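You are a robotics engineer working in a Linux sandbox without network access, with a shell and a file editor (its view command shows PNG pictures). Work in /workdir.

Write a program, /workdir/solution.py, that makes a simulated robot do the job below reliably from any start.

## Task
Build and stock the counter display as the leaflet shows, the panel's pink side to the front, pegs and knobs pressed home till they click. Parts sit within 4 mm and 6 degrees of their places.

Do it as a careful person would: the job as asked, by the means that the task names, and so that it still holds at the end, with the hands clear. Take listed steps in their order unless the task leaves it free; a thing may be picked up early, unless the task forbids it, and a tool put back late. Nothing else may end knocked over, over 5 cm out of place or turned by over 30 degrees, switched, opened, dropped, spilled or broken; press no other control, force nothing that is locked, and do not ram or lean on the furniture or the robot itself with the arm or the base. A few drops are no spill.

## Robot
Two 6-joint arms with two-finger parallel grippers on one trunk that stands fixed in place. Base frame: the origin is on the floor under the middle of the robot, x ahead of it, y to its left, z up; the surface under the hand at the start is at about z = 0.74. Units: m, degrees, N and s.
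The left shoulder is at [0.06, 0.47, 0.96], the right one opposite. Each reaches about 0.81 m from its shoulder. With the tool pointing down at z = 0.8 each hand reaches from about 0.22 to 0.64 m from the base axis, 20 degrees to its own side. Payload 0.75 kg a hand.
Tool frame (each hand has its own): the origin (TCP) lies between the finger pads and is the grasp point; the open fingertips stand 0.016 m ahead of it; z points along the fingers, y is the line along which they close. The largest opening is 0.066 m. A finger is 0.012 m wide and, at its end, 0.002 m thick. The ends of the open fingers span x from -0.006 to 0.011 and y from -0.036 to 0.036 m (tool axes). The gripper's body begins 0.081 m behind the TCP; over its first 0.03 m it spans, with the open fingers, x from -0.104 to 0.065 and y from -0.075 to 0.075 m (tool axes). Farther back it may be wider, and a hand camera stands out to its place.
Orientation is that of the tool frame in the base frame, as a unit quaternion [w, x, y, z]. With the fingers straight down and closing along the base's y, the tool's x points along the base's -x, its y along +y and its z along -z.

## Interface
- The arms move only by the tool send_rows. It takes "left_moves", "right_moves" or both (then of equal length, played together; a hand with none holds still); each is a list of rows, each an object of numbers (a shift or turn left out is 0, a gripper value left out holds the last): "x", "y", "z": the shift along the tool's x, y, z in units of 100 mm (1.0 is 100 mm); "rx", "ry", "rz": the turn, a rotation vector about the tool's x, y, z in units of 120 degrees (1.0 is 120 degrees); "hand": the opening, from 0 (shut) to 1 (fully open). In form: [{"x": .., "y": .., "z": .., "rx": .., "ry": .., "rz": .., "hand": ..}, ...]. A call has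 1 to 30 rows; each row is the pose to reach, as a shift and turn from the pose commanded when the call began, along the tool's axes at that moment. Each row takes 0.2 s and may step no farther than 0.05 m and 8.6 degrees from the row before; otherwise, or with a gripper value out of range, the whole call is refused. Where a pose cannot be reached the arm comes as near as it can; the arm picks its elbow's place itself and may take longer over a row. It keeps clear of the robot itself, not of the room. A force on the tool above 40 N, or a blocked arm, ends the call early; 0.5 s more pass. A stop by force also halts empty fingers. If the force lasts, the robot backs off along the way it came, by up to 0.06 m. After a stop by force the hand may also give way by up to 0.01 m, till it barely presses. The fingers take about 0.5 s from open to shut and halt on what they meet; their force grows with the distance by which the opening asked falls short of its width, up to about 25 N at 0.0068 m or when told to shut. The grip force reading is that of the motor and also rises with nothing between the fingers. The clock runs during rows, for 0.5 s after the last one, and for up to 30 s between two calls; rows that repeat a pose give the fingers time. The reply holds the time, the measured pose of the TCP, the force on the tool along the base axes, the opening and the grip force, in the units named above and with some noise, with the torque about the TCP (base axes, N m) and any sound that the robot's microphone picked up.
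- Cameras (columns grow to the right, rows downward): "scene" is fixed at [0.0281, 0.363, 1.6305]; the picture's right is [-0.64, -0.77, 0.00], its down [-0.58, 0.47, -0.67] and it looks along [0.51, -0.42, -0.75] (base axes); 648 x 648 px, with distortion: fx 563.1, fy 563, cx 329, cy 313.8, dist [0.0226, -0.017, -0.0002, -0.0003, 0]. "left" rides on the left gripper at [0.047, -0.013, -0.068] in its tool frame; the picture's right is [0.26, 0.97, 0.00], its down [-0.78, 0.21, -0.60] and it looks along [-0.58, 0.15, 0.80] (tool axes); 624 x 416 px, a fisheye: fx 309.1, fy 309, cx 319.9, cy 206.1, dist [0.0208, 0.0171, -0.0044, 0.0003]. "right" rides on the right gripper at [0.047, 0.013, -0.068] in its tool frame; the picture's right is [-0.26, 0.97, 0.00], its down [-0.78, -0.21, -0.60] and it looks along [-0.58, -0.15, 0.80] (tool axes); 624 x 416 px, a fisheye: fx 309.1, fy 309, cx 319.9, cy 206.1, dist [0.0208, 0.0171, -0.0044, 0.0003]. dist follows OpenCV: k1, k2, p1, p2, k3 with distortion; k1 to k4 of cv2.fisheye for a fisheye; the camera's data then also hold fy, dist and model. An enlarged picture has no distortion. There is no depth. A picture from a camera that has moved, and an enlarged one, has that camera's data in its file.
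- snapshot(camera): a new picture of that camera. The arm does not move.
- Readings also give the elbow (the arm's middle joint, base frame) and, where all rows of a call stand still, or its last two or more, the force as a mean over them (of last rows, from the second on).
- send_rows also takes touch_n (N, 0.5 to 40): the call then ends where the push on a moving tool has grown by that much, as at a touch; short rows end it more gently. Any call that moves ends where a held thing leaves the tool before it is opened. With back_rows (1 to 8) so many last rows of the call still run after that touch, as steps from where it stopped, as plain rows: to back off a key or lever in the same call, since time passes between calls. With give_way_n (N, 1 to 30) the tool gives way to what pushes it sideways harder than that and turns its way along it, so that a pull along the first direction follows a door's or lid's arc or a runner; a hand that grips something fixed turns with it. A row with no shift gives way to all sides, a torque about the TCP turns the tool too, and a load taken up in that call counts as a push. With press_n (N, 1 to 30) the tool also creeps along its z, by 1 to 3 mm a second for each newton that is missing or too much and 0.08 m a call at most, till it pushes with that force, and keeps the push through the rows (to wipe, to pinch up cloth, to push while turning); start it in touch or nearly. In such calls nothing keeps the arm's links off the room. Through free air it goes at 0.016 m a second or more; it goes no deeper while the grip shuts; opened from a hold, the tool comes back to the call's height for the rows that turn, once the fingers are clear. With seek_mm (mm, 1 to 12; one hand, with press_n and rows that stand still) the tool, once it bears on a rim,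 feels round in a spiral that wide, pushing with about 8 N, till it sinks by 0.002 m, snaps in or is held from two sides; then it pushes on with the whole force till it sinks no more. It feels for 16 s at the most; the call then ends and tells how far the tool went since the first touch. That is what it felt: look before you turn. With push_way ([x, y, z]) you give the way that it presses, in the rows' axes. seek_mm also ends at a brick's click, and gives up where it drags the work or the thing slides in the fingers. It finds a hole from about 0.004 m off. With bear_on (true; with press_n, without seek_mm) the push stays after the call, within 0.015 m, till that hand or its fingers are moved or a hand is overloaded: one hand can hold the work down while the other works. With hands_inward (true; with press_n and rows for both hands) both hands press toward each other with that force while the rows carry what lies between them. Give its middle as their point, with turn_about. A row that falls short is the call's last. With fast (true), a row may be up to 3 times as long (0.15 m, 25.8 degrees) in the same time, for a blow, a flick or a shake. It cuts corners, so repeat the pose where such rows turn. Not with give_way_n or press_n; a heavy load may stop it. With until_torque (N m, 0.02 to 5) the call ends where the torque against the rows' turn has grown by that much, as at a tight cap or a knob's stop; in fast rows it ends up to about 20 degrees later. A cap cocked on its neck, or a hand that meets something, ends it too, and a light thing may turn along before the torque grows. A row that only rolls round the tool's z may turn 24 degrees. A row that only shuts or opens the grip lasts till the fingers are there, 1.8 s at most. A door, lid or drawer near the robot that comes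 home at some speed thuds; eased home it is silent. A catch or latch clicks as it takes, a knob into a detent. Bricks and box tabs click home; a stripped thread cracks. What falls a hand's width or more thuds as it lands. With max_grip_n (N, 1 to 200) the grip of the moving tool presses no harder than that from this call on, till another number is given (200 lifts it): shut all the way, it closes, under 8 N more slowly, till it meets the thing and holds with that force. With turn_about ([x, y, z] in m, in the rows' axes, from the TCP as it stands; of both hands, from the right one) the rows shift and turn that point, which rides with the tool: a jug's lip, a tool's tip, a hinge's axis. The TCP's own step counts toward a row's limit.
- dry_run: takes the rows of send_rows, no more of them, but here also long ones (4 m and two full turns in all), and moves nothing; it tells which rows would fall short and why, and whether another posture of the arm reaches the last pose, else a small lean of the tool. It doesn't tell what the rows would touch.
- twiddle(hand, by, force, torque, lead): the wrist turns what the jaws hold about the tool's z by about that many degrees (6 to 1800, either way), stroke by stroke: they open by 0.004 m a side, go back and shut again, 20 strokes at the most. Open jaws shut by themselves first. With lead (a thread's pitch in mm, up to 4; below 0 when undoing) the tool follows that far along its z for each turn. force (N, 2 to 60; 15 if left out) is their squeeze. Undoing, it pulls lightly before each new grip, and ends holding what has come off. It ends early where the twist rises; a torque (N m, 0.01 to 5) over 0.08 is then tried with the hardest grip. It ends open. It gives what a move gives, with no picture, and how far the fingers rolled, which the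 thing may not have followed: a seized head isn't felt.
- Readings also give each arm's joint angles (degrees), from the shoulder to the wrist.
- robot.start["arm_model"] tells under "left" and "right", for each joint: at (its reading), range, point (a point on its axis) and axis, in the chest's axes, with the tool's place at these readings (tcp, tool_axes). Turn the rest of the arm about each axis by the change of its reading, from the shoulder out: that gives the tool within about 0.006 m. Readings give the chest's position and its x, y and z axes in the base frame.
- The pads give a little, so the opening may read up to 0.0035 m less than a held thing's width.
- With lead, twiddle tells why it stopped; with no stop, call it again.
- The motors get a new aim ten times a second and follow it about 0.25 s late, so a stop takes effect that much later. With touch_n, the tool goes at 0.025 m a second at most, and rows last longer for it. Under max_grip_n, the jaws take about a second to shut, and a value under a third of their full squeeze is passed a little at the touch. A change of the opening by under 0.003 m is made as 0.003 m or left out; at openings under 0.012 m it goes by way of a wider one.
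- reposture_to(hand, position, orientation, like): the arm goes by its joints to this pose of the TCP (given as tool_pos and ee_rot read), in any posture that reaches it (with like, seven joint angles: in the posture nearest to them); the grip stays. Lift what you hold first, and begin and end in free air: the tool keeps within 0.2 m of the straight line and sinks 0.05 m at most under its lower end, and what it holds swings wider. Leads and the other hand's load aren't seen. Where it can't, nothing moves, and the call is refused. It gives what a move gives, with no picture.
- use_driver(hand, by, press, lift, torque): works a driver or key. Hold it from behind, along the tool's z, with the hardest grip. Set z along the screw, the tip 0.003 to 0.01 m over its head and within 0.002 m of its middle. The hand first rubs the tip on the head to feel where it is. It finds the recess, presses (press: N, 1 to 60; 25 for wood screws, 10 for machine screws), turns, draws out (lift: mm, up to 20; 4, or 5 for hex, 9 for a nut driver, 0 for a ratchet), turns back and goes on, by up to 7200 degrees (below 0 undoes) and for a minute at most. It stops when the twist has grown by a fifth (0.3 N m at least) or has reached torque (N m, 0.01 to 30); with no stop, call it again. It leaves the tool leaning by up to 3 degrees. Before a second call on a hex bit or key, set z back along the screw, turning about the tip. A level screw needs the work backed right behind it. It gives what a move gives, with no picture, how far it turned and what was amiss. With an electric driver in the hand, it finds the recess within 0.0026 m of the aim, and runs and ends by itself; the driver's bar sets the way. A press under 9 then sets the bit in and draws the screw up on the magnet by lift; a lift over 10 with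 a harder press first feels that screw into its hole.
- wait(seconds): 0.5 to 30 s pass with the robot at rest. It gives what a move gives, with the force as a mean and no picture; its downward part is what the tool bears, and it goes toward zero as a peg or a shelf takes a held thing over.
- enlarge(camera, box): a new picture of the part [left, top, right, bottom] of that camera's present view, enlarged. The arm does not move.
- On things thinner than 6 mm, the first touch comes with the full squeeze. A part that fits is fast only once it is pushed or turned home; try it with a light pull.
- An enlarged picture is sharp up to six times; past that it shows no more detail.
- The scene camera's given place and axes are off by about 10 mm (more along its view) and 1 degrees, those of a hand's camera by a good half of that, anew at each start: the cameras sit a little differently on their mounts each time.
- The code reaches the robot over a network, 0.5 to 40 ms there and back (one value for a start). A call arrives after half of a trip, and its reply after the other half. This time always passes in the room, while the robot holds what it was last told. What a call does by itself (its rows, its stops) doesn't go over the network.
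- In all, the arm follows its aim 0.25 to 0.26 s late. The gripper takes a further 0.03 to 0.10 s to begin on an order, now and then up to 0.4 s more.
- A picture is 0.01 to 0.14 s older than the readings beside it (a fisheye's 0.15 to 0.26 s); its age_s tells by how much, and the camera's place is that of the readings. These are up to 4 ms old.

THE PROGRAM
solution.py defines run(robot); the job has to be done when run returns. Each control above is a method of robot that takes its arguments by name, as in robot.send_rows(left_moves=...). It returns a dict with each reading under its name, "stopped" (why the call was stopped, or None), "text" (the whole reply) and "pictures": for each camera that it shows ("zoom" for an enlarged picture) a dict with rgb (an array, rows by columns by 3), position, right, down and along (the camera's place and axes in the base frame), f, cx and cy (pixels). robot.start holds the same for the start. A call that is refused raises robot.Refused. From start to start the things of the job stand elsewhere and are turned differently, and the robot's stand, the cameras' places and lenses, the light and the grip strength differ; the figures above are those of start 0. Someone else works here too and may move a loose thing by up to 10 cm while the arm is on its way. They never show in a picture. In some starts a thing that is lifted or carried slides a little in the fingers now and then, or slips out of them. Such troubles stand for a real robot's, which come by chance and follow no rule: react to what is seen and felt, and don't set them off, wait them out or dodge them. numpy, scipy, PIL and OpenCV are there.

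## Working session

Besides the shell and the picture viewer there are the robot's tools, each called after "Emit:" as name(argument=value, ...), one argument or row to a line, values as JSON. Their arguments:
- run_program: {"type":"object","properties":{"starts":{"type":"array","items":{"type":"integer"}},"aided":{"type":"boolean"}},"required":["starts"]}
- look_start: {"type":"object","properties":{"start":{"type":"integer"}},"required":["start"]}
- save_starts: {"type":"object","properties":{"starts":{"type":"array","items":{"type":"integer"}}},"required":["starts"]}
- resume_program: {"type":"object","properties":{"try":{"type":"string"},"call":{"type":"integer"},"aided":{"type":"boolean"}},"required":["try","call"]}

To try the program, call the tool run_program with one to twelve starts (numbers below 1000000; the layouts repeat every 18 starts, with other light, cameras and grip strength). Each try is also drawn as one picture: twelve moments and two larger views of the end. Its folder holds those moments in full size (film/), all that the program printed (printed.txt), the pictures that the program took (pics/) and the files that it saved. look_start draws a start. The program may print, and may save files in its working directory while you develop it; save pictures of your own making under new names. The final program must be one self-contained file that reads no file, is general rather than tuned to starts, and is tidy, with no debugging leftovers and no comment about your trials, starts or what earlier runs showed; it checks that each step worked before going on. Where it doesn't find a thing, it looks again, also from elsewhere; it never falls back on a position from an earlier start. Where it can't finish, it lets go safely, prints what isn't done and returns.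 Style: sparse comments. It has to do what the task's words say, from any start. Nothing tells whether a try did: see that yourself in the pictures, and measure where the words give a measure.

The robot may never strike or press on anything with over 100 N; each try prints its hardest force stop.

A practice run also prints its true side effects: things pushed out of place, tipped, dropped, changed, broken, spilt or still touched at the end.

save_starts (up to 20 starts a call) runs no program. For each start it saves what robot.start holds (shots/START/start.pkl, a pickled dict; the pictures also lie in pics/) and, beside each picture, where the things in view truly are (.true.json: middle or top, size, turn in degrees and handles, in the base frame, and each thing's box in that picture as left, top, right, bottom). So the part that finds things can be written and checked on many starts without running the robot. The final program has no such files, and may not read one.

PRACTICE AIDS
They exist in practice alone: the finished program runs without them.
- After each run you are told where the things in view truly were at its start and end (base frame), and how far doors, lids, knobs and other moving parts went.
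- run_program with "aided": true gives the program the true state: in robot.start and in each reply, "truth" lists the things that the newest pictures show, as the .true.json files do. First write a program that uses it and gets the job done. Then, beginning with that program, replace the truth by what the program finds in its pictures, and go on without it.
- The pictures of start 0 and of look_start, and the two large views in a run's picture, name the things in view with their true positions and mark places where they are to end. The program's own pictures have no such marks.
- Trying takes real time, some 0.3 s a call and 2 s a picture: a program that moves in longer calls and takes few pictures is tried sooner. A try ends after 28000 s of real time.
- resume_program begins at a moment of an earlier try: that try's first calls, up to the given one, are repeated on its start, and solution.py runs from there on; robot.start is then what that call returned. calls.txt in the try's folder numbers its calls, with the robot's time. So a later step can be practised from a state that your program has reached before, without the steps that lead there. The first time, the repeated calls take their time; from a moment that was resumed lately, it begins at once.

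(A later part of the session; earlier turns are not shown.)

```bash
cd /workdir; cat l; cat st; ./lg 071_start54 | awk '/STEP panel/{f=1} f' | grep -v "^#.*snapshot\|^#.*enlarge" | cut -c1-210 | head -150
```

```text
#!/bin/bash
cd /workdir; ./lg $1 | grep -v "^  File\|^    [a-z~^]\|^  *[~^]\|see \|^#.*[0-9]$" | cut -c1-${2:-200}
#!/bin/bash
# st run : troubles per start
cd /workdir; for d in runs/$1*; do echo "== $d $(tail -1 $d/printed.txt | cut -c1-150) | $(grep STEP $d/log.txt | tail -1) calls $(grep -c '^#' $d/log.txt)"; grep -v "^#\|^  \|^GRASP\|^LEG\|^CHECK\|^Traceback\|^$" $d/log.txt | awk '/^STEP/{s=$2;next}{print "   " s ": " $0}' | cut -c1-140; grep "stopped\|REFUSED\|slip\|thud\|left the\|leaves" $d/log.txt | sed 's/send_rows //; s/_moves//; s/(the readings.*//' | cut -c1-210 | head -${2:-5}; done
STEP panel t=549.8 05:42:35
GRASP panel left [-3.4 3.0 -8.1] z [0.48 0.59 -0.65] x [-0.80 0.00 -0.59] -11.3
#229 {'right': 11} [0.4034, 0.0689, 0.9064] F[22.5, 23.9, -0.5] w0.0661 g0.0
#230 {'right': 30} [0.2765, -0.4368, 1.0732] F[10.7, 1.7, 5.5] w0.0661 g0.0
#231 {'right': 4} [0.2714, -0.4431, 1.072] F[5.7, 2.1, 3.4] w0.0661 g0.1
#232 {'left': 30} [0.5309, 0.1209, 0.9519] F[-11.2, 9.2, -1.0] w0.0381 g0.0
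#233 {'left': 11} [0.71, 0.2162, 0.8977] F[0.9, -0.4, -1.4] w0.0381 g0.1
#234 {'left': 1} [0.71, 0.2167, 0.8976] F[-1.54, 0.41, -1.56] w0.05 g0.0
   see 0235_047_l panel 0.99 263 [1.7 0.2 1.0][-0.1 -0.5 -0.6]
#236 {'left': 6} [0.7245, 0.2062, 0.8832] F[-23.4, 7.0, 1.8] w0.05 g0.1
   see 0237_048_l panel 0.94 258 [0.3 0.3 0.3][-0.0 -0.1 -0.1]
#238 {'left': 7} [0.739, 0.1957, 0.8685] F[-25.5, 8.3, 1.1] w0.05 g0.1
  > at panel [-0.3 -0.8 -0.0][0.0 -0.0 0.1] [18 64 33 25 41 -79]
#239 {'left': 1} [0.7386, 0.1956, 0.869] F[-14.4, 5.5, 0.1] w0.0126 g33.1
#240 {'left': 1} [0.7369, 0.1958, 0.8689] F[8.7, -2.1, -8.0] w0.0123 g32.8
  > pull 1.9 0.0 [-1.7 0.2 -0.2] 0.0123 [9 -2 -8]
#241 {'left': 1} [0.7374, 0.195, 0.8705] F[27.0, -7.0, -5.8] w0.0123 g33.3
  > pull 2.9 0.0 [-1.0 -0.4 1.6] 0.0123 [27 -7 -6]
#242 {'left': 1} [0.7379, 0.1939, 0.8706] F[3.0, -1.3, -8.6] w0.0123 g33.0
  > pull 3.0 0.0 [-0.6 -1.6 1.7] 0.0123 [3 -1 -9]
#243 {'left': 1} [0.7372, 0.1941, 0.871] F[10.2, -3.6, -10.0] w0.0119 g33.3
  > pull 3.8 0.0 [-1.3 -1.5 2.1] 0.0119 [10 -4 -10]
#244 {'left': 1} [0.7368, 0.1938, 0.8714] F[0.9, 0.0, -10.7] w0.0119 g33.0
  > pull 4.6 0.0 [-1.8 -1.9 2.4] 0.0119 [1 0 -11]
#245 {'left': 1} [0.7372, 0.194, 0.8726] F[20.0, -7.6, -8.4] w0.0119 g32.3
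  > pull 5.3 0.0 [-1.4 -1.6 3.7] 0.0119 [20 -8 -8]
#246 {'left': 1} [0.7372, 0.1939, 0.8731] F[20.2, -7.7, -9.5] w0.0119 g32.6
  > pull 5.6 0.0 [-1.3 -1.7 4.2] 0.0119 [20 -8 -10]
#247 {'left': 1} [0.7371, 0.1936, 0.8732] F[12.2, -4.8, -11.2] w0.0119 g33.3
  > pull 6.3 0.2 [-1.5 -2.0 4.3] 0.0119 [12 -5 -11]
#248 {'left': 1} [0.7366, 0.1934, 0.8738] F[22.7, -7.8, -11.6] w0.0119 g32.6
  > pull 7.2 0.3 [-2.1 -2.4 4.9] 0.0119 [23 -8 -12]
#249 {'left': 1} [0.7362, 0.1926, 0.8748] F[7.4, -3.7, -12.5] w0.0115 g33.5
  > pull 7.8 0.7 [-2.6 -3.4 5.9] 0.0115 [7 -4 -12]
#250 {'left': 1} [0.7333, 0.1937, 0.8743] F[14.5, -5.8, -13.4] w0.0109 g33.1
  > pull 8.2 1.6 [-5.5 -2.5 5.3] 0.0109 [14 -6 -13]
#251 {'left': 1} [0.7331, 0.1935, 0.8755] F[19.8, -6.3, -12.4] w0.0109 g33.3
  > pull 9.3 1.6 [-5.8 -2.8 6.5] 0.0109 [20 -6 -12]
#252 {'left': 1} [0.7331, 0.1931, 0.8765] F[21.5, -8.1, -14.7] w0.0109 g33.8
  > pull 9.7 2.1 [-5.8 -3.2 7.6] 0.0109 [22 -8 -15]
#253 {'left': 1} [0.7306, 0.194, 0.8768] F[-4.5, 1.4, 0.6] w0.0101 g32.8  stopped in row 1 (left hand): the force on the tool passed its limit at 40 N 
  > pull 10.1 3.1 [-8.3 -2.6 7.8] 0.0101 [-4 1 1]
#254 {'left': 2} [0.7293, 0.194, 0.8743] F[16.8, -6.5, -13.5] w0.0098 g33.0 
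  > pull 10.8 3.4 [-9.6 -2.5 5.2] 0.0098 [17 -6 -14]
#255 {'left': 1} [0.7301, 0.1943, 0.8758] F[20.9, -7.1, -12.8] w0.0101 g33.0 
  > pull 12.9 3.4 [-8.8 -2.2 6.8] 0.0101 [21 -7 -13]
#256 {'left': 1} [0.7305, 0.1941, 0.8768] F[21.9, -8.5, -14.5] w0.0101 g33.4 
  > pull 13.1 3.4 [-8.3 -2.3 7.8] 0.0101 [22 -8 -14]
#257 {'left': 1} [0.73, 0.1942, 0.8779] F[-5.3, 2.1, -0.1] w0.0101 g32.9  stopped in row 1 (left hand): the force on the tool passed its limit at 40 N 
  > pull 13.5 3.4 [-8.9 -2.3 8.9] 0.0101 [-5 2 -0]
#258 {'left': 2} [0.7366, 0.2013, 0.92] F[-3.8, 0.6, -1.1] w0.0 g25.5  stopped in row 2 (left hand): the held thing left the tool; the commanded pose is now the measured one
  > pull 13.6 4.3 [-1.9 5.1 52.4] 0.0 [-4 1 -1]
the panel is not where it was
#259 reposture_to {'hand': 'right'} [0.271, -0.4426, 1.0719] F[0.4, -1.1, -0.6] w0.0661 g0.0 
#260 {'right': 6} [0.2707, -0.4428, 1.0723] F[1.2, 0.9, -0.1] w0.0661 g0.1 
#261 {'left': 17} [0.7148, 0.2061, 0.9705] F[4.4, -0.8, 4.7] w0.0 g24.9 
#262 reposture_to {'hand': 'left'} [0.7145, 0.2057, 0.97] F[-11.9, 3.4, -4.6] w0.0 g24.9 
#263 {'left': 15} [0.6643, 0.2159, 0.9153] F[12.8, -8.0, 0.4] w0.0 g25.2 
#264 {'left': 1} [0.6639, 0.2165, 0.9152] F[3.26, -1.92, -0.95] w0.0658 g0.0 
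#266 {'left': 18} [0.6141, 0.1436, 0.9781] F[-6.0, 6.0, -3.3] w0.0658 g0.0 
#268 {'left': 21} [0.6846, 0.3034, 0.9635] F[6.7, -1.7, 1.1] w0.0658 g0.1 
GRASP panel left [-3.1 -2.4 -8.0] z [0.48 0.62 -0.62] x [-0.81 0.03 -0.59] -11.48
#270 {'left': 17} [0.659, 0.307, 1.0055] F[9.7, -2.0, 5.5] w0.0658 g0.1 
#271 {'left': 13} [0.7111, 0.2145, 0.9008] F[-13.2, 3.1, -3.4] w0.05 g0.1 
   see 0272_049_l panel 0.98 264 [1.2 -0.7 0.4][0.1 -0.2 -0.6]
#273 {'left': 6} [0.7252, 0.2038, 0.8844] F[-24.3, 7.2, 0.3] w0.05 g0.1 
   see 0274_050_l panel 0.98 281 [0.2 0.2 -0.1][-0.0 -0.2 -0.1]
#275 {'left': 7} [0.7393, 0.193, 0.8694] F[-26.5, 8.3, 2.3] w0.05 g0.1 
  > at panel [-1.2 -0.1 -0.0][0.1 -0.2 0.1] [18 64 32 24 41 -79]
#276 {'left': 1} [0.739, 0.1929, 0.8694] F[-9.8, 2.3, 0.2] w0.0123 g32.5 
#277 {'left': 1} [0.7382, 0.1919, 0.87] F[-1.0, -1.0, -6.9] w0.0119 g32.9 
  > pull 1.9 0.0 [-0.9 -1.2 0.6] 0.0119 [-1 -1 -7]
#278 {'left': 1} [0.7382, 0.1909, 0.8711] F[-7.4, 1.4, -7.5] w0.0119 g33.3 
  > pull 2.5 0.0 [-1.1 -2.5 1.7] 0.0119 [-7 1 -8]
#279 {'left': 1} [0.7384, 0.1909, 0.8727] F[-5.7, 0.4, -9.5] w0.0115 g32.8 
  > pull 2.9 0.0 [-1.1 -2.8 3.3] 0.0115 [-6 0 -10]
#280 {'left': 1} [0.7381, 0.191, 0.8729] F[-2.2, -0.5, -10.0] w0.0115 g32.9 
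  > pull 3.1 0.0 [-1.4 -2.7 3.5] 0.0115 [-2 -0 -10]
#281 {'left': 1} [0.7381, 0.1909, 0.8744] F[15.7, -5.8, -7.3] w0.0115 g32.8 
  > pull 3.9 0.0 [-1.5 -3.0 5.0] 0.0115 [16 -6 -7]
#282 {'left': 1} [0.7361, 0.1912, 0.8746] F[7.0, -4.2, -8.9] w0.0112 g33.2 
  > pull 4.2 0.8 [-3.5 -2.8 5.2] 0.0112 [7 -4 -9]
#283 {'left': 1} [0.736, 0.191, 0.8765] F[10.3, -4.7, -10.0] w0.0109 g32.7 
  > pull 4.9 1.0 [-3.6 -3.1 7.1] 0.0109 [10 -5 -10]
#284 {'left': 1} [0.7324, 0.1917, 0.8804] F[3.6, -3.1, -8.2] w0.0101 g33.0 
  > pull 5.0 2.6 [-7.4 -2.8 10.9] 0.0101 [4 -3 -8]
#285 {'left': 1} [0.7266, 0.1937, 0.8835] F[6.7, -4.1, -8.4] w0.0088 g33.0 
  > pull 4.0 5.8 [-13.5 -1.6 13.9] 0.0088 [7 -4 -8]
#286 {'left': 1} [0.7199, 0.1969, 0.886] F[14.9, -5.8, -7.8] w0.0077 g32.8 
  > pull 3.3 8.7 [-20.5 1.0 16.2] 0.0077 [15 -6 -8]
#287 {'left': 1} [0.7214, 0.2032, 0.9029] F[18.5, -4.9, -4.6] w0.0046 g32.4 
  > pull 5.0 11.0 [-19.2 6.9 33.4] 0.0046 [18 -5 -5]
#288 {'left': 1} [0.7178, 0.2062, 0.9033] F[26.0, -7.1, -3.5] w0.0042 g32.8 
  > pull -0.1 11.0 [-23.1 9.6 33.4] 0.0042 [26 -7 -4]
#289 {'left': 1} [0.7204, 0.2056, 0.9161] F[25.4, -6.3, -3.5] w0.0042 g33.5 
  > pull 3.1 11.0 [-20.6 8.9 46.6] 0.0042 [25 -6 -4]
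  > taken panel aside [397.8 174.6 -0.6 422.1 177.3 -0.7] gaps [-157.2 -136.4] sd [8.43 8.18 8.20] tilt [29.1 -3.0 6.1]
#290 {'left': 23} [0.681, 0.2144, 0.9812] F[-20.7, 5.4, -3.6] w0.0042 g33.1 
#291 reposture_to {'hand': 'left'} [0.6808, 0.2146, 0.9812] F[-2.9, 1.0, -3.8] w0.0042 g33.4 
#292 {'left': 18} [0.3879, 0.0332, 1.1064] F[10.7, -9.6, 5.7] w0.0042 g33.2 
#293 {'right': 22} [0.3707, -0.2773, 1.1063] F[-5.9, -9.9, -4.6] w0.0661 g0.1 
#294 {'right': 23} [0.2664, -0.0313, 1.0039] F[0.4, 9.1, -2.5] w0.0661 g0.1 
   see 0295_051_r base 0.93 144 [0.1 1.0 0.3][0.2 0.1 0.0]
   see 0295_051_r post 0.93 366 [0.1 0.6 0.9][0.2 0.1 -0.2]
   see 0295_051_r post 0.95 365 [-0.2 -1.0 0.6][0.1 0.0 0.2]
   see 0295_051_r panel 0.95 190 [4.9 2.4 -7.1][-0.7 3.3 -0.3]
   see 0296_052_l panel 0.94 156 [-0.1 -1.6 -0.5][0.0 -0.1 -0.2]
   see 0295_051_r panel 0.94 187 [4.9 2.5 -7.1][-0.7 3.3 -0.3]
   see 0296_052_l panel 0.92 156 [-0.1 -1.9 -0.4][0.1 -0.1 -0.2]
   see 0295_051_r panel 0.96 197 [4.8 2.4 2.8][-0.4 3.3 -0.4]
   see 0296_052_l panel 0.93 160 [-0.1 -1.9 -0.1][-0.2 -0.0 -0.1]
   see 0295_051_r panel 0.95 195 [5.0 2.6 -17.0][-0.8 3.3 -0.3]
   see 0296_052_l panel 0.95 157 [-0.3 -2.2 -0.4][0.1 -0.1 -0.2]
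  > regarded panel aside [1.7 3.6 0.0 -0.2 4.1 0.0] gaps [25.0 8.1] sd [1.18 0.82 0.64] tilt [-0.4 3.6 -0.4]
#297 {'left': 6} [0.3841, 0.0358, 1.0928] F[13.9, -14.9, 6.1] w0.0042 g32.9 
   see 0298_053_r post 0.75 307 [0.3 0.4 0.2][0.1 0.0 -0.1]
   see 0298_053_r post out of sight
   see 0298_053_r base out of sight
   see 0298_053_r panel 0.97 63 [-0.1 -0.0 0.2][-0.0 0.2 0.0]
   see 0299_054_r post out of sight
   see 0299_054_r post 0.82 208 [-1.1 -0.8 -0.0][0.2 -0.2 0.3]
   see 0299_054_r base out of sight
   see 0299_054_r panel 0.95 67 [0.1 -0.2 0.2][-0.1 -0.1 -0.0]
  > seen panel aside [-0.6 0.1 0.0 -2.2 0.1 0.0] gaps [5.0 4.5] sd [0.67 0.55 0.36] tilt [-0.2 0.1 -0.3]
#300 {'left': 3} [0.385, 0.0356, 1.0928] F[12.0, -12.5, 5.2] w0.0042 g32.8 
  > eased panel aside [-0.3 -0.4 -0.0 -0.4 -0.4 -0.0] gaps [4.8 4.9] sd [0.68 0.55 0.37] tilt [-0.1 -0.0 -0.0]
#301 {'left': 10} [0.3847, 0.0358, 1.0859] F[10.5, -12.1, 3.8] w0.0042 g33.2 
  > pecked panel aside [0.6 -1.3 -0.0 1.1 -1.3 -0.0] gaps [-3.2 -0.6] sd [0.73 0.60 0.44] tilt [0.3 -0.6 0.1]
   see 0302_055_r post 0.69 268 [0.0 0.6 0.0][-0.0 -0.1 -0.1]
   see 0302_055_r post out of sight
   see 0302_055_r base out of sight
   see 0302_055_r panel 0.99 69 [0.2 0.1 0.4][0.1 -1.0 -0.0]
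   see 0303_056_r post out of sight
   see 0303_056_r post 0.83 212 [-3.3 -1.6 0.6][0.5 -0.8 0.1]
   see 0303_056_r base out of sight
   see 0303_056_r panel 0.91 66 [-0.4 0.3 0.0][0.2 -0.1 0.2]
  > seen panel aside [0.8 -2.1 -0.0 1.1 -2.0 -0.0] gaps [-5.4 2.1] sd [0.75 0.60 0.38] tilt [0.6 -1.6 0.1]
#304 {'left': 6} [0.3857, 0.0363, 1.1027] F[-11.9, 11.9, -9.7] w0.0042 g32.7 
#305 {'left': 5} [0.3861, 0.0347, 1.0956] F[-4.1, 4.4, -1.6] w0.0042 g32.9 
   see 0306_057_r post 0.78 328 [-0.0 0.1 0.0][0.1 -0.0 -0.1]
   see 0306_057_r post out of sight
   see 0306_057_r base out of sight
   see 0306_057_r panel 0.95 59 [0.0 -0.0 -0.3][-0.1 -0.0 0.0]
   see 0307_058_r post out of sight
   see 0307_058_r post 0.87 224 [2.5 0.6 -0.3][-0.2 0.8 0.2]
   see 0307_058_r base out of sight
   see 0307_058_r panel 0.91 64 [0.1 -0.0 -0.1][-0.0 0.1 -0.1]
  > seen panel aside [0.2 -1.1 -0.0 1.7 -1.0 -0.0] gaps [7.0 7.1] sd [0.73 0.60 0.35] tilt [0.4 -0.0 0.3]
#308 {'left': 3} [0.3867, 0.0343, 1.0884] F[4.3, -3.3, 7.0] w0.0042 g33.0 
  > eased panel aside [0.0 -1.3 -0.0 1.2 -1.3 -0.0] gaps [-0.1 -0.3] sd [0.75 0.62 0.39] tilt [-0.1 0.0 0.2]
```

View /workdir/runs/071_start54/film.png

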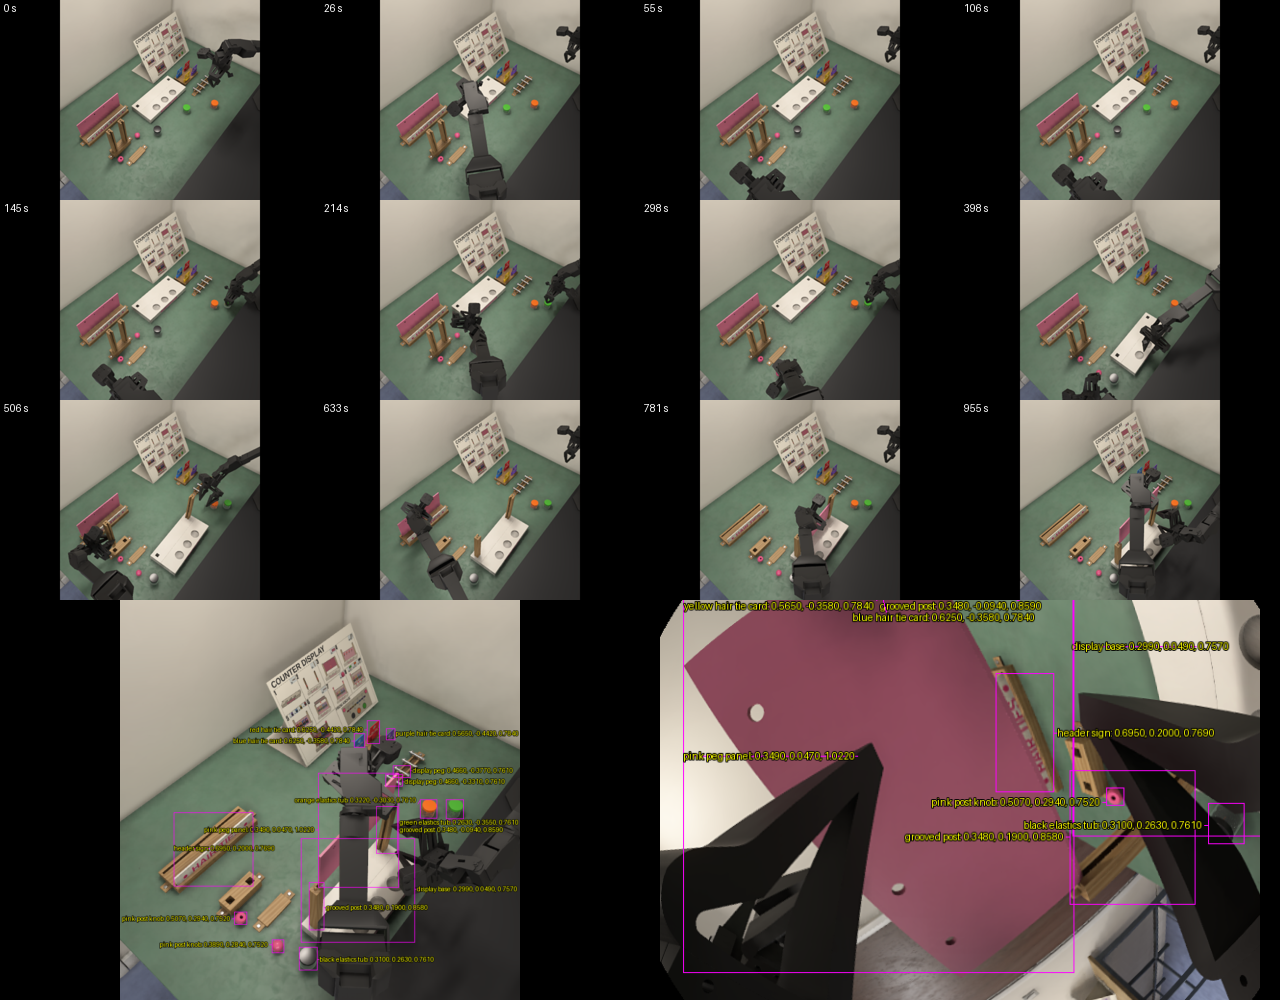

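```bash
cd /workdir; ./lg 071_start54 | awk '/^#308/{f=1} f' | grep -v "^#.*snapshot\|^#.*enlarge\|   see\|eased" | cut -c1-170 | head -120; ./lg 071_start54 | grep "see.* base" | grep -v "out of" | tail -32 | cut -c1-100
```

```text
#308 {'left': 3} [0.3867, 0.0343, 1.0884] F[4.3, -3.3, 7.0] w0.0042 g33.0 
#309 {'left': 3} [0.3854, 0.0368, 1.0887] F[2.5, -3.8, -6.2] w0.0042 g33.2 
#310 {'left': 3} [0.3866, 0.0359, 1.0934] F[5.4, -5.0, -2.6] w0.0042 g32.6 
#311 {'left': 3} [0.3866, 0.0361, 1.0934] F[13.4, -13.3, 4.6] w0.0042 g33.2 
#312 {'left': 10} [0.3852, 0.0354, 1.085] F[12.8, -13.8, 5.9] w0.0042 g33.1 
  > pecked panel aside [-0.3 -1.3 -0.0 -0.5 -1.3 -0.0] gaps [-4.5 -2.3] sd [0.82 0.68 0.49] tilt [-0.0 -0.5 -0.0]
  > seen panel aside [0.2 -4.7 -0.0 1.4 -4.5 -0.0] gaps [-7.5 2.1] sd [0.79 0.62 0.39] tilt [0.3 -2.0 0.3]
#315 {'left': 6} [0.3862, 0.0345, 1.1028] F[-12.5, 12.6, -10.1] w0.0042 g32.6 
#316 {'left': 5} [0.3877, 0.0355, 1.0938] F[-4.7, 6.7, -2.6] w0.0042 g33.4 
  > seen panel aside [-0.2 -0.9 -0.0 1.3 -0.8 -0.0] gaps [4.8 5.0] sd [0.76 0.62 0.36] tilt [-0.3 -0.0 0.3]
#319 {'left': 3} [0.3869, 0.0364, 1.091] F[14.6, -14.2, 5.4] w0.0042 g33.1 
#320 {'left': 8} [0.3843, 0.0354, 1.0828] F[14.5, -13.0, 5.1] w0.0042 g33.2 
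  > pecked panel aside [-1.1 -1.2 -0.0 -1.9 -1.2 0.0] gaps [-6.4 -5.7] sd [0.82 0.67 0.46] tilt [0.1 -0.2 -0.2]
  > seen panel aside [-1.1 -1.3 -0.0 -2.3 -1.4 0.0] gaps [-5.9 -5.1] sd [0.78 0.60 0.39] tilt [0.2 -0.2 -0.3]
#323 {'left': 11} [0.384, 0.0356, 1.0373] F[1.2, -2.2, 3.8] w0.0042 g33.0 
  > seen panel aside [-1.0 -0.9 -0.0 -2.3 -0.9 0.0] gaps [-51.7 -52.1] sd [0.55 0.40 0.35] tilt [-0.2 0.1 -0.3]
#326 {'left': 12} [0.3829, 0.0356, 0.991] F[0.8, -2.4, 3.5] w0.0042 g33.0 
  > seen panel aside [-1.6 -1.1 -0.0 -1.9 -1.2 0.0] gaps [-99.0 -99.2] sd [0.48 0.36 0.30] tilt [-0.3 0.0 -0.1]
#329 {'left': 10} [0.3818, 0.0352, 0.954] F[1.2, -2.3, 4.2] w0.0042 g32.6 
  > seen panel aside [-2.1 -0.6 0.0 -3.1 -0.6 0.0] gaps [-136.2 -137.5] sd [0.79 0.36 0.33] tilt [-0.5 0.3 -0.2]
#332 {'left': 18} [0.3817, 0.0356, 0.9065] F[4.1, 0.2, 12.7] w0.0046 g32.7 
  > pushed panel aside [0.6 0.3 -0.0 0.6 0.3 -0.0] gaps [-185.2 -185.1] sd [0.94 0.61 0.56] tilt [-0.0 -0.0 -0.0]
  > seen panel aside [-2.6 1.2 0.0 -2.2 1.2 0.0] gaps [-185.0 -186.3] sd [1.17 0.54 0.63] tilt [-0.3 0.3 0.1]
#335 {'left': 2} [0.3813, 0.0356, 0.9064] F[1.0, 0.3, 1.1] w0.0042 g32.9 
#336 {'left': 1} [0.3821, 0.0353, 0.9066] F[4.17, -3.34, -0.1] w0.0203 g0.1 
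#337 {'left': 8} [0.38, 0.0625, 0.9424] F[8.6, -9.6, -3.9] w0.0203 g0.1 
  > left panel 0.92 243 [-1.1 -1.4 -3.7][-0.1 0.2 0.0]
  > left panel 0.96 185 [0.0 -6.2 1.8][3.0 -1.0 -0.9]
the panel is not home
GRASP panel left [0.0 0.0 -11.5] z [0.53 0.00 -0.85] x [-0.85 0.00 -0.53] -0.72
#340 {'right': 22} [0.3533, -0.412, 1.0361] F[4.0, 3.0, -4.1] w0.0661 g0.1 
#341 {'right': 17} [0.2711, -0.4415, 1.073] F[7.2, -1.6, 9.0] w0.0661 g0.2 
#342 reposture_to {'hand': 'left'} [0.3798, 0.0632, 0.9443] F[3.8, -4.0, -0.4] w0.0203 g0.1 
#343 {'left': 6} [0.3771, 0.0545, 0.9392] F[-5.3, 4.7, -4.3] w0.0203 g0.1 
#345 {'left': 6} [0.3785, 0.0428, 0.9206] F[-9.0, 8.2, 1.4] w0.0203 g0.0 
#347 {'left': 7} [0.3788, 0.0299, 0.9024] F[-8.5, 9.8, 0.8] w0.0203 g0.1 
  > at panel [0.5 -0.5 -0.1][0.1 0.0 0.0] [47 28 86 28 48 -61]
#348 {'left': 1} [0.3791, 0.0294, 0.9024] F[3.9, -5.5, -0.6] w0.0042 g33.3 
#349 {'left': 4} [0.3777, 0.0297, 0.9098] F[-0.7, -0.9, -9.2] w0.0042 g33.0 
  > lift 0 [-1.6 0.2 7.5]
#350 {'left': 4} [0.3792, 0.0303, 0.9182] F[-1.5, 0.2, -8.1] w0.0042 g33.2 
  > lift 0 [-0.3 0.7 16.1]
#351 {'left': 28} [0.3872, 0.0302, 1.1085] F[-0.1, 0.7, 0.9] w0.0042 g32.8 
  > lift 0 [0.3 -1.5 207.7]
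#352 {'left': 6} [0.3932, 0.032, 1.1091] F[-5.6, 6.8, -8.9] w0.0042 g33.2 
#353 {'right': 21} [0.2912, -0.0456, 1.0262] F[1.0, 0.7, -2.5] w0.0661 g0.0 
  > regarded panel aside [3.2 6.1 0.0 7.4 6.4 0.0] gaps [28.7 19.2] sd [0.83 0.94 0.56] tilt [0.4 2.0 0.9]
#356 {'left': 6} [0.3887, 0.0289, 1.0993] F[15.7, -18.8, 8.1] w0.0042 g32.9 
#357 {'left': 5} [0.3889, 0.0297, 1.0924] F[15.3, -17.5, 6.9] w0.0042 g33.1 
  > seen panel aside [1.1 -0.9 -0.0 2.0 -0.9 -0.0] gaps [7.2 8.2] sd [0.56 0.71 0.37] tilt [0.3 -0.2 0.2]
#360 {'left': 3} [0.3888, 0.0305, 1.0891] F[14.6, -16.5, 7.1] w0.0042 g32.7 
#361 {'left': 3} [0.388, 0.0302, 1.0869] F[-0.4, 0.0, 1.1] w0.0042 g32.9 
#362 {'left': 8} [0.3877, 0.0302, 1.0773] F[15.1, -15.1, 5.6] w0.0042 g33.9 
  > pecked panel aside [-0.9 0.2 0.0 -0.2 0.3 0.0] gaps [-7.3 -7.9] sd [0.62 0.73 0.46] tilt [-0.2 0.1 0.2]
  > seen panel aside [-1.4 -0.2 -0.0 -1.8 -0.2 -0.0] gaps [-7.2 -7.4] sd [0.58 0.72 0.37] tilt [-0.3 0.0 -0.1]
#365 {'left': 12} [0.3864, 0.0309, 1.0326] F[14.1, -15.2, 2.0] w0.0042 g33.3 
  > seen panel aside [-0.9 0.3 0.0 -1.0 0.3 0.0] gaps [-53.0 -53.0] sd [0.48 0.63 0.33] tilt [0.3 0.0 -0.0]
#368 {'left': 12} [0.386, 0.0302, 0.9885] F[0.9, -0.9, 3.9] w0.0042 g32.9 
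  > seen panel aside [-1.5 -0.8 -0.0 -3.0 -0.8 -0.0] gaps [-97.8 -96.7] sd [0.50 0.52 0.31] tilt [-0.6 -0.2 -0.3]
#371 {'left': 10} [0.3838, 0.0285, 0.9534] F[1.9, -0.8, 5.6] w0.0042 g32.6 
  > seen panel aside [-2.6 -2.3 -0.0 -3.5 -2.4 -0.0] gaps [-133.7 -132.0] sd [0.53 0.45 0.34] tilt [-0.5 -0.4 -0.2]
#374 {'left': 20} [0.3822, 0.0282, 0.9028] F[3.0, -2.3, 7.4] w0.0046 g33.3 
  > pushed panel aside [-2.0 -1.4 -0.0 -2.4 -1.5 -0.0] gaps [-184.8 -183.9] sd [0.73 0.65 0.55] tilt [-0.2 -0.2 -0.1]
  > seen panel aside [-2.6 -2.7 -0.0 -4.5 -2.7 -0.0] gaps [-185.9 -184.1] sd [0.86 0.51 0.40] tilt [-0.6 -0.4 -0.4]
#377 {'left': 2} [0.3814, 0.0279, 0.9026] F[-5.6, 6.0, -4.9] w0.0042 g33.0 
#378 {'left': 1} [0.3815, 0.0277, 0.9029] F[-3.81, 3.21, -3.42] w0.0203 g0.1 
#379 {'left': 8} [0.3813, 0.0529, 0.9429] F[9.4, -10.6, -2.3] w0.0203 g0.1 
  > left panel 0.93 224 [-0.2 -1.3 -3.6][-0.1 0.4 0.4]
  > left panel 0.95 182 [0.0 -5.4 2.2][2.2 -0.9 -0.7]
the panel is not home
GRASP panel left [0.0 0.0 -11.5] z [0.53 0.00 -0.85] x [-0.85 0.00 -0.53] -0.64
#382 {'right': 20} [0.2712, -0.4418, 1.073] F[1.1, 1.5, 1.0] w0.0661 g0.0 
#383 reposture_to {'hand': 'left'} [0.3812, 0.0534, 0.9438] F[2.1, -2.3, 0.0] w0.0203 g0.1 
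#384 {'left': 6} [0.3786, 0.056, 0.9404] F[4.8, -4.3, 0.7] w0.0203 g0.1 
#386 {'left': 6} [0.379, 0.0425, 0.9229] F[-8.4, 9.9, 0.8] w0.0203 g0.2 
#388 {'left': 7} [0.3804, 0.0302, 0.9044] F[-8.6, 10.1, 0.3] w0.0203 g0.1 
  > at panel [-0.4 0.2 -0.2][-0.1 0.1 0.3] [47 28 84 25 49 -59]
#389 {'left': 1} [0.3798, 0.03, 0.9047] F[4.3, -4.1, 0.1] w0.0042 g32.5 
#390 {'left': 4} [0.3801, 0.0294, 0.9092] F[0.5, -1.0, -9.9] w0.0042 g32.8 
  > lift 0 [0.1 -0.7 4.6]
#391 {'left': 4} [0.3803, 0.0292, 0.9166] F[4.1, -5.9, -7.2] w0.0042 g32.8 
  > lift 0 [0.1 -1.0 12.1]
#392 {'left': 29} [0.3865, 0.0302, 1.1132] F[-12.8, 15.8, -12.4] w0.0042 g33.1 
  > lift 0 [-0.8 -1.8 209.6]
#393 {'left': 6} [0.3926, 0.0316, 1.1104] F[-3.8, 3.2, -5.8] w0.0042 g33.1 
#394 {'right': 23} [0.3801, -0.3083, 1.0842] F[0.5, 1.6, 6.4] w0.0661 g0.1 
#395 {'right': 25} [0.2819, -0.0319, 1.0116] F[1.3, -1.3, 0.5] w0.0661 g0.1 
  > regarded panel aside [2.5 0.0 0.0 2.5 0.0 0.0] gaps [24.5 20.8] sd [1.32 1.11 0.69] tilt [0.1 0.8 -0.0]
#398 {'left': 5} [0.391, 0.0333, 1.0983] F[16.2, -18.4, 8.6] w0.0042 g33.0 
#399 {'left': 3} [0.3908, 0.0341, 1.0918] F[16.2, -18.3, 7.4] w0.0042 g32.4 
  > seen panel aside [0.8 2.2 0.0 3.3 2.3 0.0] gaps [3.8 4.2] sd [1.32 0.97 0.61] tilt [-0.1 -0.1 0.5]
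#402 {'left': 3} [0.3891, 0.0319, 1.0905] F[-8.2, 9.5, -6.5] w0.0042 g32.8 
#403 {'left': 9} [0.3873, 0.0324, 1.0849] F[14.6, -15.9, 8.6] w0.0042 g33.2 
  > pecked panel aside [-1.2 -0.2 -0.0 0.2 -0.2 -0.0] gaps [-3.7 -1.8] sd [1.32 0.98 0.66] tilt [0.2 -0.4 0.3]
  > seen panel aside [-1.4 -1.6 -0.0 1.3 -1.4 -0.0] gaps [-6.8 2.3] sd [1.60 1.04 0.76] tilt [0.3 -1.9 0.6]
#406 {'left': 6} [0.3882, 0.0328, 1.1027] F[-14.5, 16.0, -11.8] w0.0042 g32.8 
#407 {'left': 5} [0.3894, 0.0302, 1.0931] F[-14.6, 15.8, -11.9] w0.0042 g33.5 
  > seen panel aside [0.2 -1.1 -0.0 -0.6 -1.1 -0.0] gaps [4.5 4.5] sd [1.74 1.15 0.75] tilt [-0.3 0.0 -0.2]
#410 {'left': 3} [0.3895, 0.0302, 1.0916] F[17.1, -18.3, 6.9] w0.0042 g32.7 
#411 {'left': 3} [0.388, 0.0307, 1.0907] F[15.6, -18.0, 8.1] w0.0042 g32.7 
#412 {'left': 3} [0.3889, 0.0316, 1.0922] F[-14.7, 15.4, -10.2] w0.0042 g32.8 
#413 {'left': 9} [0.3884, 0.0325, 1.0823] F[14.8, -16.1, 5.6] w0.0042 g32.9 
  > pecked panel aside [-1.4 1.5 0.0 0.0 1.6 0.0] gaps [-5.8 -6.8] sd [1.73 1.16 0.81] tilt [-0.2 0.2 0.3]
  > seen panel aside [-1.5 1.3 0.0 -2.0 1.3 -0.0] gaps [-5.6 -6.4] sd [1.96 1.18 0.91] tilt [-0.2 0.2 -0.1]
#416 {'left': 11} [0.3882, 0.0323, 1.0409] F[13.7, -14.4, 3.5] w0.0042 g32.9 
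  > seen panel aside [-1.7 -0.6 -0.0 -1.7 -0.6 -0.0] gaps [-48.4 -47.4] sd [1.00 0.77 0.67] tilt [-0.0 -0.2 -0.0]
#419 {'left': 11} [0.3874, 0.0322, 0.9969] F[0.6, -1.6, 3.8] w0.0042 g33.2 
  > seen panel aside [-3.7 -0.9 -0.0 -3.3 -0.9 -0.0] gaps [-92.7 -92.0] sd [0.61 0.52 0.55] tilt [-0.8 -0.1 0.1]
#422 {'left': 11} [0.3857, 0.0309, 0.9571] F[0.0, -1.2, 5.1] w0.0042 g33.0 
  > seen panel aside [-4.9 -1.9 -0.0 -4.0 -1.9 -0.0] gaps [-133.3 -132.0] sd [0.52 0.39 0.57] tilt [-0.8 -0.3 0.2]
#425 {'left': 20} [0.3842, 0.0313, 0.9054] F[-0.8, -1.1, 7.0] w0.0046 g32.9 
  > pushed panel aside [-3.7 -0.3 -0.0 -3.1 -0.3 -0.0] gaps [-185.1 -184.9] sd [0.72 0.60 0.71] tilt [-0.4 -0.0 0.1]
  > seen panel aside [-5.2 -0.2 -0.0 -4.5 -0.2 -0.0] gaps [-184.8 -184.9] sd [0.99 0.53 0.80] tilt [-0.6 0.0 0.1]
#428 {'left': 2} [0.3838, 0.031, 0.905] F[2.1, -1.7, -2.1] w0.0046 g32.8 
#429 {'left': 1} [0.3842, 0.0306, 0.9053] F[3.7, -3.89, -1.02] w0.0203 g0.1 
#430 {'left': 8} [0.3834, 0.0534, 0.947] F[10.6, -12.1, -2.4] w0.0203 g0.0 
  > left panel 0.85 218 [0.6 -1.1 -4.6][-0.1 -0.2 -0.2]
  > left panel 0.83 158 [0.0 -7.1 2.4][-0.3 -0.5 0.2]
the panel is not home
GRASP panel left [0.4 -6.1 -11.7] z [0.59 0.04 -0.81] x [-0.81 0.03 -0.58] -0.57
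   see 0139_016_r base 0.90 110 [-3.9 6.7 0.8][0.1 0.1 5.5]
   see 0141_017_r base 0.86 102 [0.6 1.3 1.2][0.1 -0.0 1.5]
   see 0143_018_r base 0.88 106 [0.5 0.3 0.3][0.1 0.1 0.7]
   see 0147_019_r base 0.99 223 [-0.0 0.3 0.5][-0.3 -0.0 0.1]
   see 0177_028_r base 0.89 321 [-2.3 -1.5 1.8][-0.6 0.2 0.2]
   see 0181_030_r base 0.83 75 [0.2 -0.1 0.1][0.1 -0.0 -0.0]
   see 0182_031_l base 0.89 12 [1.2 0.3 -0.1][0.1 -0.1 -0.1]
   see 0185_032_r base 0.80 70 [0.0 -0.1 0.1][0.0 -0.0 -0.0]
   see 0187_033_r base 0.71 97 [0.0 0.0 -0.0][-0.0 0.0 0.0]
   see 0191_034_r base 0.89 266 [-0.2 -0.1 -0.3][-0.1 0.0 0.1]
   see 0206_037_r base 0.95 226 [1.0 0.3 0.6][-0.1 0.1 -0.1]
   see 0210_039_r base 0.69 70 [0.3 -0.1 -0.2][-0.0 -0.0 0.1]
   see 0211_040_l base 1.00 18 [-1.6 0.6 -0.2][0.1 0.3 0.2]
   see 0215_041_r base 0.75 61 [0.2 0.1 -0.1][-0.0 -0.1 0.0]
   see 0218_042_r base 0.72 70 [0.0 -0.0 -0.0][-0.0 0.1 -0.0]
   see 0219_043_l base 1.00 17 [-0.3 0.2 0.1][0.0 0.0 0.1]
   see 0222_044_r base 0.79 69 [0.0 0.0 0.0][-0.0 0.0 0.0]
   see 0224_045_r base 0.58 59 [0.0 0.0 -0.0][-0.0 -0.0 -0.0]
   see 0228_046_r base 0.87 162 [-0.2 0.1 -0.0][-0.0 0.0 -0.0]
   see 0295_051_r base 0.93 144 [0.1 1.0 0.3][0.2 0.1 0.0]
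   see 0338_073_r base 0.92 96 [-0.4 -1.2 -0.5][0.1 0.0 -0.0]
   see 0339_074_l base 0.98 114 [-0.7 1.0 -0.9][0.2 0.2 -0.1]
   see 0367_084_r base 0.99 91 [0.6 -0.0 0.1][0.0 -0.0 -0.1]
   see 0370_086_r base 0.99 93 [0.4 -0.2 0.0][-0.0 -0.0 -0.1]
   see 0373_088_r base 1.00 89 [0.3 -0.1 -0.0][-0.0 0.0 -0.1]
   see 0376_090_r base 0.93 14 [0.4 0.0 0.1][0.0 -0.0 -0.1]
   see 0381_092_l base 0.98 119 [0.2 1.4 -0.6][0.1 0.0 0.1]
   see 0396_095_r base 0.94 132 [-0.5 0.3 -0.1][-0.1 0.0 0.1]
   see 0431_113_r base 0.95 92 [-0.4 -0.2 -0.0][-0.0 -0.0 -0.1]
   see 0432_114_l base 0.98 115 [0.2 1.4 -0.5][0.1 0.0 0.0]
   see 0460_117_r base 0.20 17 [-3.5 -0.4 0.0][-0.0 0.1 -1.1]
   see 0460_117_r base 0.98 51 [-31.2 -28.9 0.2][0.1 0.0 -3.3]
```

```bash
cd /workdir; ./lg 071_start54 | awk '/^#433/{f=1} f' | grep -v "^#.*snapshot\|^#.*enlarge\|out of sight\|eased" | cut -c1-150 | head -75; grep -h "> left \(panel\|header\|post\)" runs/071*/log.txt | sort -k3,3 -s | cut -c5-80 | awk '{printf "%s%s",$0,(NR%2?"   |  ":"\n")}'
```

```text
#433 {'right': 23} [0.3732, -0.4045, 1.0429] F[3.1, 1.0, -6.2] w0.0661 g0.0 
#434 {'right': 20} [0.2708, -0.442, 1.0719] F[2.4, 1.3, -1.3] w0.0661 g0.0 
#435 reposture_to {'hand': 'left'} [0.3833, 0.055, 0.9486] F[5.5, -6.1, 0.5] w0.0203 g0.0 
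#436 {'left': 10} [0.368, 0.0564, 0.9362] F[4.3, -4.3, -1.1] w0.0203 g0.1 
#437 {'left': 1} [0.3681, 0.0562, 0.9364] F[3.53, -3.91, -0.91] w0.0504 g0.1 
   see 0438_115_l panel 0.94 180 [-1.0 0.6 -1.5][-0.2 1.0 -0.3]
#439 {'left': 6} [0.3718, 0.0446, 0.9174] F[-9.1, 10.1, 0.3] w0.0504 g0.1 
   see 0440_116_l panel 0.82 161 [0.6 -0.2 -0.3][0.0 -0.1 -0.0]
#441 {'left': 7} [0.3717, 0.03, 0.9002] F[-8.3, 11.2, 1.4] w0.0504 g0.1 
  > at panel [-0.3 -0.2 0.0][-0.1 -0.0 -0.2] [48 26 90 29 42 -63]
#442 {'left': 1} [0.3722, 0.0292, 0.9007] F[-0.1, 0.8, 1.0] w0.0042 g32.6 
#443 {'left': 1} [0.3724, 0.0297, 0.901] F[0.0, -1.5, -6.4] w0.0042 g33.3 
  > pull 1.9 0.0 [0.2 0.5 0.3] 0.0042 [0 -2 -6]
#444 {'left': 1} [0.3725, 0.0302, 0.9014] F[0.4, -1.3, -7.6] w0.0042 g32.7 
  > pull 2.7 0.0 [0.4 1.0 0.7] 0.0042 [0 -1 -8]
#445 {'left': 1} [0.3724, 0.0302, 0.9029] F[1.0, -1.9, -9.7] w0.0042 g32.6 
  > pull 3.4 0.0 [0.1 0.9 2.2] 0.0042 [1 -2 -10]
#446 {'left': 1} [0.3724, 0.0308, 0.9051] F[-0.2, -1.1, -10.1] w0.0042 g33.2 
  > pull 3.6 0.0 [0.1 1.4 4.5] 0.0042 [-0 -1 -10]
#447 {'left': 1} [0.3724, 0.0315, 0.9091] F[2.8, -4.1, -8.6] w0.0042 g33.0 
  > pull 3.5 0.4 [0.1 2.1 8.6] 0.0042 [3 -4 -9]
#448 {'left': 1} [0.3699, 0.0349, 0.913] F[6.4, -6.3, -9.7] w0.0042 g32.8 
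  > pull 2.5 3.7 [-2.6 5.3 12.5] 0.0042 [6 -6 -10]
#449 {'left': 1} [0.3634, 0.0372, 0.9157] F[6.8, -5.6, -7.9] w0.0046 g32.7 
  > pull 1.4 7.3 [-9.8 7.3 15.0] 0.0046 [7 -6 -8]
#450 {'left': 1} [0.3583, 0.0388, 0.9166] F[9.6, -8.6, -8.4] w0.0046 g33.0 
  > pull 0.7 10.1 [-15.3 8.7 15.7] 0.0046 [10 -9 -8]
#451 {'left': 1} [0.3556, 0.0392, 0.9183] F[5.0, -6.4, -10.4] w0.0049 g32.6 
  > pull 3.0 11.0 [-18.2 9.0 17.4] 0.0049 [5 -6 -10]
#452 {'left': 1} [0.3551, 0.0396, 0.9221] F[3.4, -5.0, -11.3] w0.0049 g33.4 
  > pull 5.2 11.0 [-18.8 9.3 21.3] 0.0049 [3 -5 -11]
#453 {'left': 1} [0.3548, 0.0392, 0.9294] F[5.5, -4.6, -10.2] w0.0046 g33.1 
  > pull 6.6 11.0 [-19.2 8.8 28.8] 0.0046 [6 -5 -10]
#454 {'left': 1} [0.3548, 0.0395, 0.9355] F[3.5, -2.3, -11.8] w0.0046 g33.6 
  > pull 6.4 11.0 [-19.4 9.0 35.1] 0.0046 [4 -2 -12]
#455 {'left': 1} [0.3545, 0.0397, 0.9421] F[5.5, -5.1, -10.8] w0.0046 g32.7 
  > pull 6.7 11.0 [-19.7 9.2 41.9] 0.0046 [6 -5 -11]
#456 {'left': 1} [0.3545, 0.0397, 0.949] F[3.5, -3.1, -11.1] w0.0046 g32.9 
  > pull 6.8 11.0 [-19.8 9.1 48.9] 0.0046 [4 -3 -11]
  > taken panel aside [-12.1 7.5 -0.0 -44.4 8.4 -0.2] gaps [-134.2 -135.2] sd [7.53 8.00 9.02] tilt [1.8 0.1 -6.8]
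#457 reposture_to {'hand': 'left'} [0.3552, 0.0396, 0.9495] F[3.4, -2.9, -0.3] w0.0046 g33.3 
#458 {'left': 22} [0.3903, 0.0333, 1.1079] F[-9.1, 8.8, -10.6] w0.0042 g32.6 
#459 {'right': 26} [0.269, -0.0009, 1.0038] F[-0.3, -1.8, -0.6] w0.0661 g0.1 
   see 0460_117_r base 0.20 17 [-3.5 -0.4 0.0][-0.0 0.1 -1.1]
   see 0460_117_r base 0.98 51 [-31.2 -28.9 0.2][0.1 0.0 -3.3]
   see 0460_117_r post 0.91 217 [-1.1 -6.1 0.1][1.6 0.0 0.5]
   see 0460_117_r panel 0.60 163 [-3.1 2.5 -0.4][1.6 -19.8 -0.4]
   see 0461_118_l panel 0.88 184 [-0.2 -1.4 -0.1][-0.8 -0.2 1.1]
   see 0460_117_r panel 0.33 101 [-2.8 1.7 -0.9][14.3 -20.3 3.0]
   see 0461_118_l panel 0.71 139 [-0.9 -1.8 11.1][0.6 -9.0 2.1]
   see 0460_117_r panel 0.33 101 [-10.4 5.5 8.8][10.4 -18.6 -2.5]
   see 0461_118_l panel 0.61 47 [0.4 1.2 0.7][1.0 12.3 5.0]
   see 0460_117_r panel 0.67 211 [-5.2 4.4 -10.3][3.1 -20.6 1.7]
   see 0461_118_l panel 0.94 147 [-0.0 -3.5 -1.1][0.6 0.3 -0.7]
  > regarded panel aside [41.5 -77.6 -0.0 54.2 -60.7 0.2] gaps [-15.8 78.0] sd [1.21 1.15 0.67] tilt [4.4 -20.1 3.5]
#462 {'left': 8} [0.3937, 0.0309, 1.1334] F[-14.8, 15.4, -14.0] w0.0042 g33.0 
#463 {'left': 22} [0.3598, 0.0564, 1.0955] F[-2.0, 3.8, -1.9] w0.0042 g33.1 
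   see 0464_119_r post 0.66 195 [0.4 -1.5 -0.0][0.6 -0.0 -0.3]
   see 0464_119_r panel 0.07 5 [-0.1 -0.6 -1.7][-0.4 -1.2 0.3]
   see 0464_119_r panel 0.94 82 [-0.8 0.2 -1.9][-3.4 -0.0 0.5]
   see 0464_119_r panel 0.95 80 [-0.3 0.4 -1.9][-3.5 0.0 0.7]
   see 0464_119_r panel 0.95 83 [-0.2 0.9 7.9][-3.4 0.1 0.7]
   see 0464_119_r panel 0.93 84 [-1.4 -0.1 -11.8][-3.6 -0.1 0.4]
  > tracked [0.07 5.75] [0.94 82.50]
   see 0465_120_r panel 1.00 21 [0.0 -0.1 -0.2][0.0 0.1 -0.0]
  > seen panel aside [-6.1 0.2 -0.1 -3.7 0.3 -0.0] gaps [3.3 4.4] sd [1.05 1.35 0.53] tilt [-3.0 -0.3 0.5]
#466 {'left': 3} [0.3576, 0.0567, 1.0959] F[18.2, -19.2, 10.3] w0.0042 g32.8 
#467 {'left': 3} [0.357, 0.0559, 1.0936] F[17.2, -20.1, 9.5] w0.0042 g33.2 
#468 {'left': 3} [0.3584, 0.0559, 1.0938] F[-13.4, 17.4, -11.6] w0.0042 g32.9 
#469 {'left': 3} [0.3579, 0.0559, 1.0933] F[12.5, -16.0, 7.0] w0.0042 g33.0 
#470 {'left': 8} [0.3574, 0.0559, 1.088] F[14.5, -17.9, 10.6] w0.0042 g33.1 
  > pecked panel aside [-0.0 -0.6 -0.0 0.6 -0.6 0.0] gaps [-4.4 -3.1] sd [1.16 1.39 0.67] tilt [0.2 -0.3 0.1]
   see 0471_121_r post 0.72 197 [0.4 -0.2 0.2][0.2 0.1 -0.1]
   see 0471_121_r panel 0.98 79 [0.4 0.2 0.2][0.0 -0.7 -0.1]
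   see 0472_122_r panel 1.00 18 [0.0 0.1 0.4][-0.1 -0.2 0.1]
left header 1.0 224 [-0.1 0.2 -2.0][0.0 0.0 0.0]   |  left header 1.0 223 [-0.0 -0.1 -2.8][0.1 0.2 -0.1]
left header 0.99 221 [-0.1 0.1 -1.6][0.0 0.1 -0.0]   |  left header 0.98 213 [0.0 0.2 -3.1][0.0 0.1 0.0]
left header 0.82 212 [-0.4 -1.5 3.8][-0.3 -0.1 -0.5]   |  left header 0.94 207 [-0.1 0.2 -1.8][0.0 0.0 -0.0]
left header 0.95 202 [0.1 -0.0 -1.3][0.0 0.0 -0.0]   |  left header 0.98 171 [0.1 0.2 -2.1][0.0 0.0 -0.0]
left header 0.98 197 [0.1 0.2 -1.3][0.0 0.1 -0.0]   |  left header 0.95 195 [-0.0 -0.1 -1.5][0.1 0.0 -0.0]
left header 0.95 178 [0.0 0.1 -1.5][0.1 0.0 0.0]   |  left header 0.98 176 [-0.2 0.1 -2.4][0.0 0.1 0.1]
left panel 0.94 147 [0.5 0.5 0.3][0.2 -0.2 -0.2]   |  left panel 0.93 207 [-0.2 -0.5 -1.9][0.0 0.3 -0.4]
left panel 0.92 243 [-1.1 -1.4 -3.7][-0.1 0.2 0.0]   |  left panel 0.96 185 [0.0 -6.2 1.8][3.0 -1.0 -0.9]
left panel 0.93 224 [-0.2 -1.3 -3.6][-0.1 0.4 0.4]   |  left panel 0.95 182 [0.0 -5.4 2.2][2.2 -0.9 -0.7]
left panel 0.85 218 [0.6 -1.1 -4.6][-0.1 -0.2 -0.2]   |  left panel 0.83 158 [0.0 -7.1 2.4][-0.3 -0.5 0.2]
left panel 0.87 231 [-0.6 -0.5 -2.3][-0.0 0.0 0.2]   |  left panel 0.92 240 [-1.7 -1.8 -3.6][-0.1 0.5 0.4]
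left panel 0.96 241 [-0.9 -1.2 -3.2][-0.1 -0.1 0.2]   |  left panel 0.94 144 [0.6 -3.0 1.0][3.8 0.4 1.0]
left panel 0.91 256 [-0.1 -1.2 -2.6][-0.1 0.2 0.2]   |  left panel 0.96 255 [-0.3 -2.1 -2.7][-0.1 0.2 0.2]
left panel 0.93 241 [-1.0 -0.8 -2.6][-0.0 -0.1 0.3]   |  left panel 0.93 240 [-0.0 -0.5 -1.6][-0.0 0.1 0.2]
left panel 0.9 245 [-1.2 -1.4 -2.8][-0.2 0.5 0.2]   |  left post 0.96 346 [-0.1 -0.2 1.1][-0.1 0.2 0.1]
left post 0.97 395 [0.2 -0.1 0.5][0.1 -0.1 0.1]   |  left post 0.96 325 [-0.1 -0.2 0.7][0.0 0.0 -0.0]
left post 0.97 399 [0.1 0.1 1.0][0.1 -0.2 0.0]   |  left post 0.93 330 [-0.0 -0.2 0.6][0.1 -0.1 -0.0]
left post 0.9 332 [0.1 0.1 1.3][0.2 -0.2 0.1]   |  left post 0.82 314 [-0.1 -0.0 0.6][0.0 0.0 -0.2]
left post 0.97 405 [0.1 0.2 1.4][0.1 -0.4 0.1]   |  left post 0.94 142 [0.0 -0.0 0.0][0.0 -0.1 0.0]
left post 0.94 279 [-0.1 0.1 -0.0][0.0 0.1 -0.1]   |  left post 0.94 159 [-0.0 -0.2 -0.0][0.0 -0.1 -0.1]
left post 0.99 403 [0.1 0.2 0.6][0.1 -0.3 0.1]   |  left post 0.98 335 [-0.0 -0.1 0.7][-0.0 0.1 -0.1]
left post 0.99 522 [-0.1 0.1 1.0][0.0 -0.0 0.2]   |  left post 0.93 101 [0.0 0.1 -0.0][0.1 -0.1 -0.0]
left post 0.95 390 [-0.0 0.0 0.9][0.1 -0.1 0.2]   |  left post 0.92 202 [0.0 -0.1 0.0][-0.1 -0.1 0.0]
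left post 0.91 235 [-0.1 0.1 -1.0][0.1 0.1 0.0]   |  left post 0.95 136 [0.0 -0.1 -0.0][0.0 -0.1 0.0]
left post 0.92 437 [-0.3 0.3 -1.7][-0.0 0.1 0.1]   |  left post 0.94 325 [0.0 -0.1 0.7][0.0 -0.1 -0.2]
left post 0.93 281 [0.0 -0.2 -1.4][0.1 0.2 -0.1]   |  left post 0.95 272 [-0.1 -0.1 -1.2][-0.0 0.0 -0.1]
left post 0.9 317 [-0.1 0.1 -0.0][0.1 0.2 0.1]   |  
```

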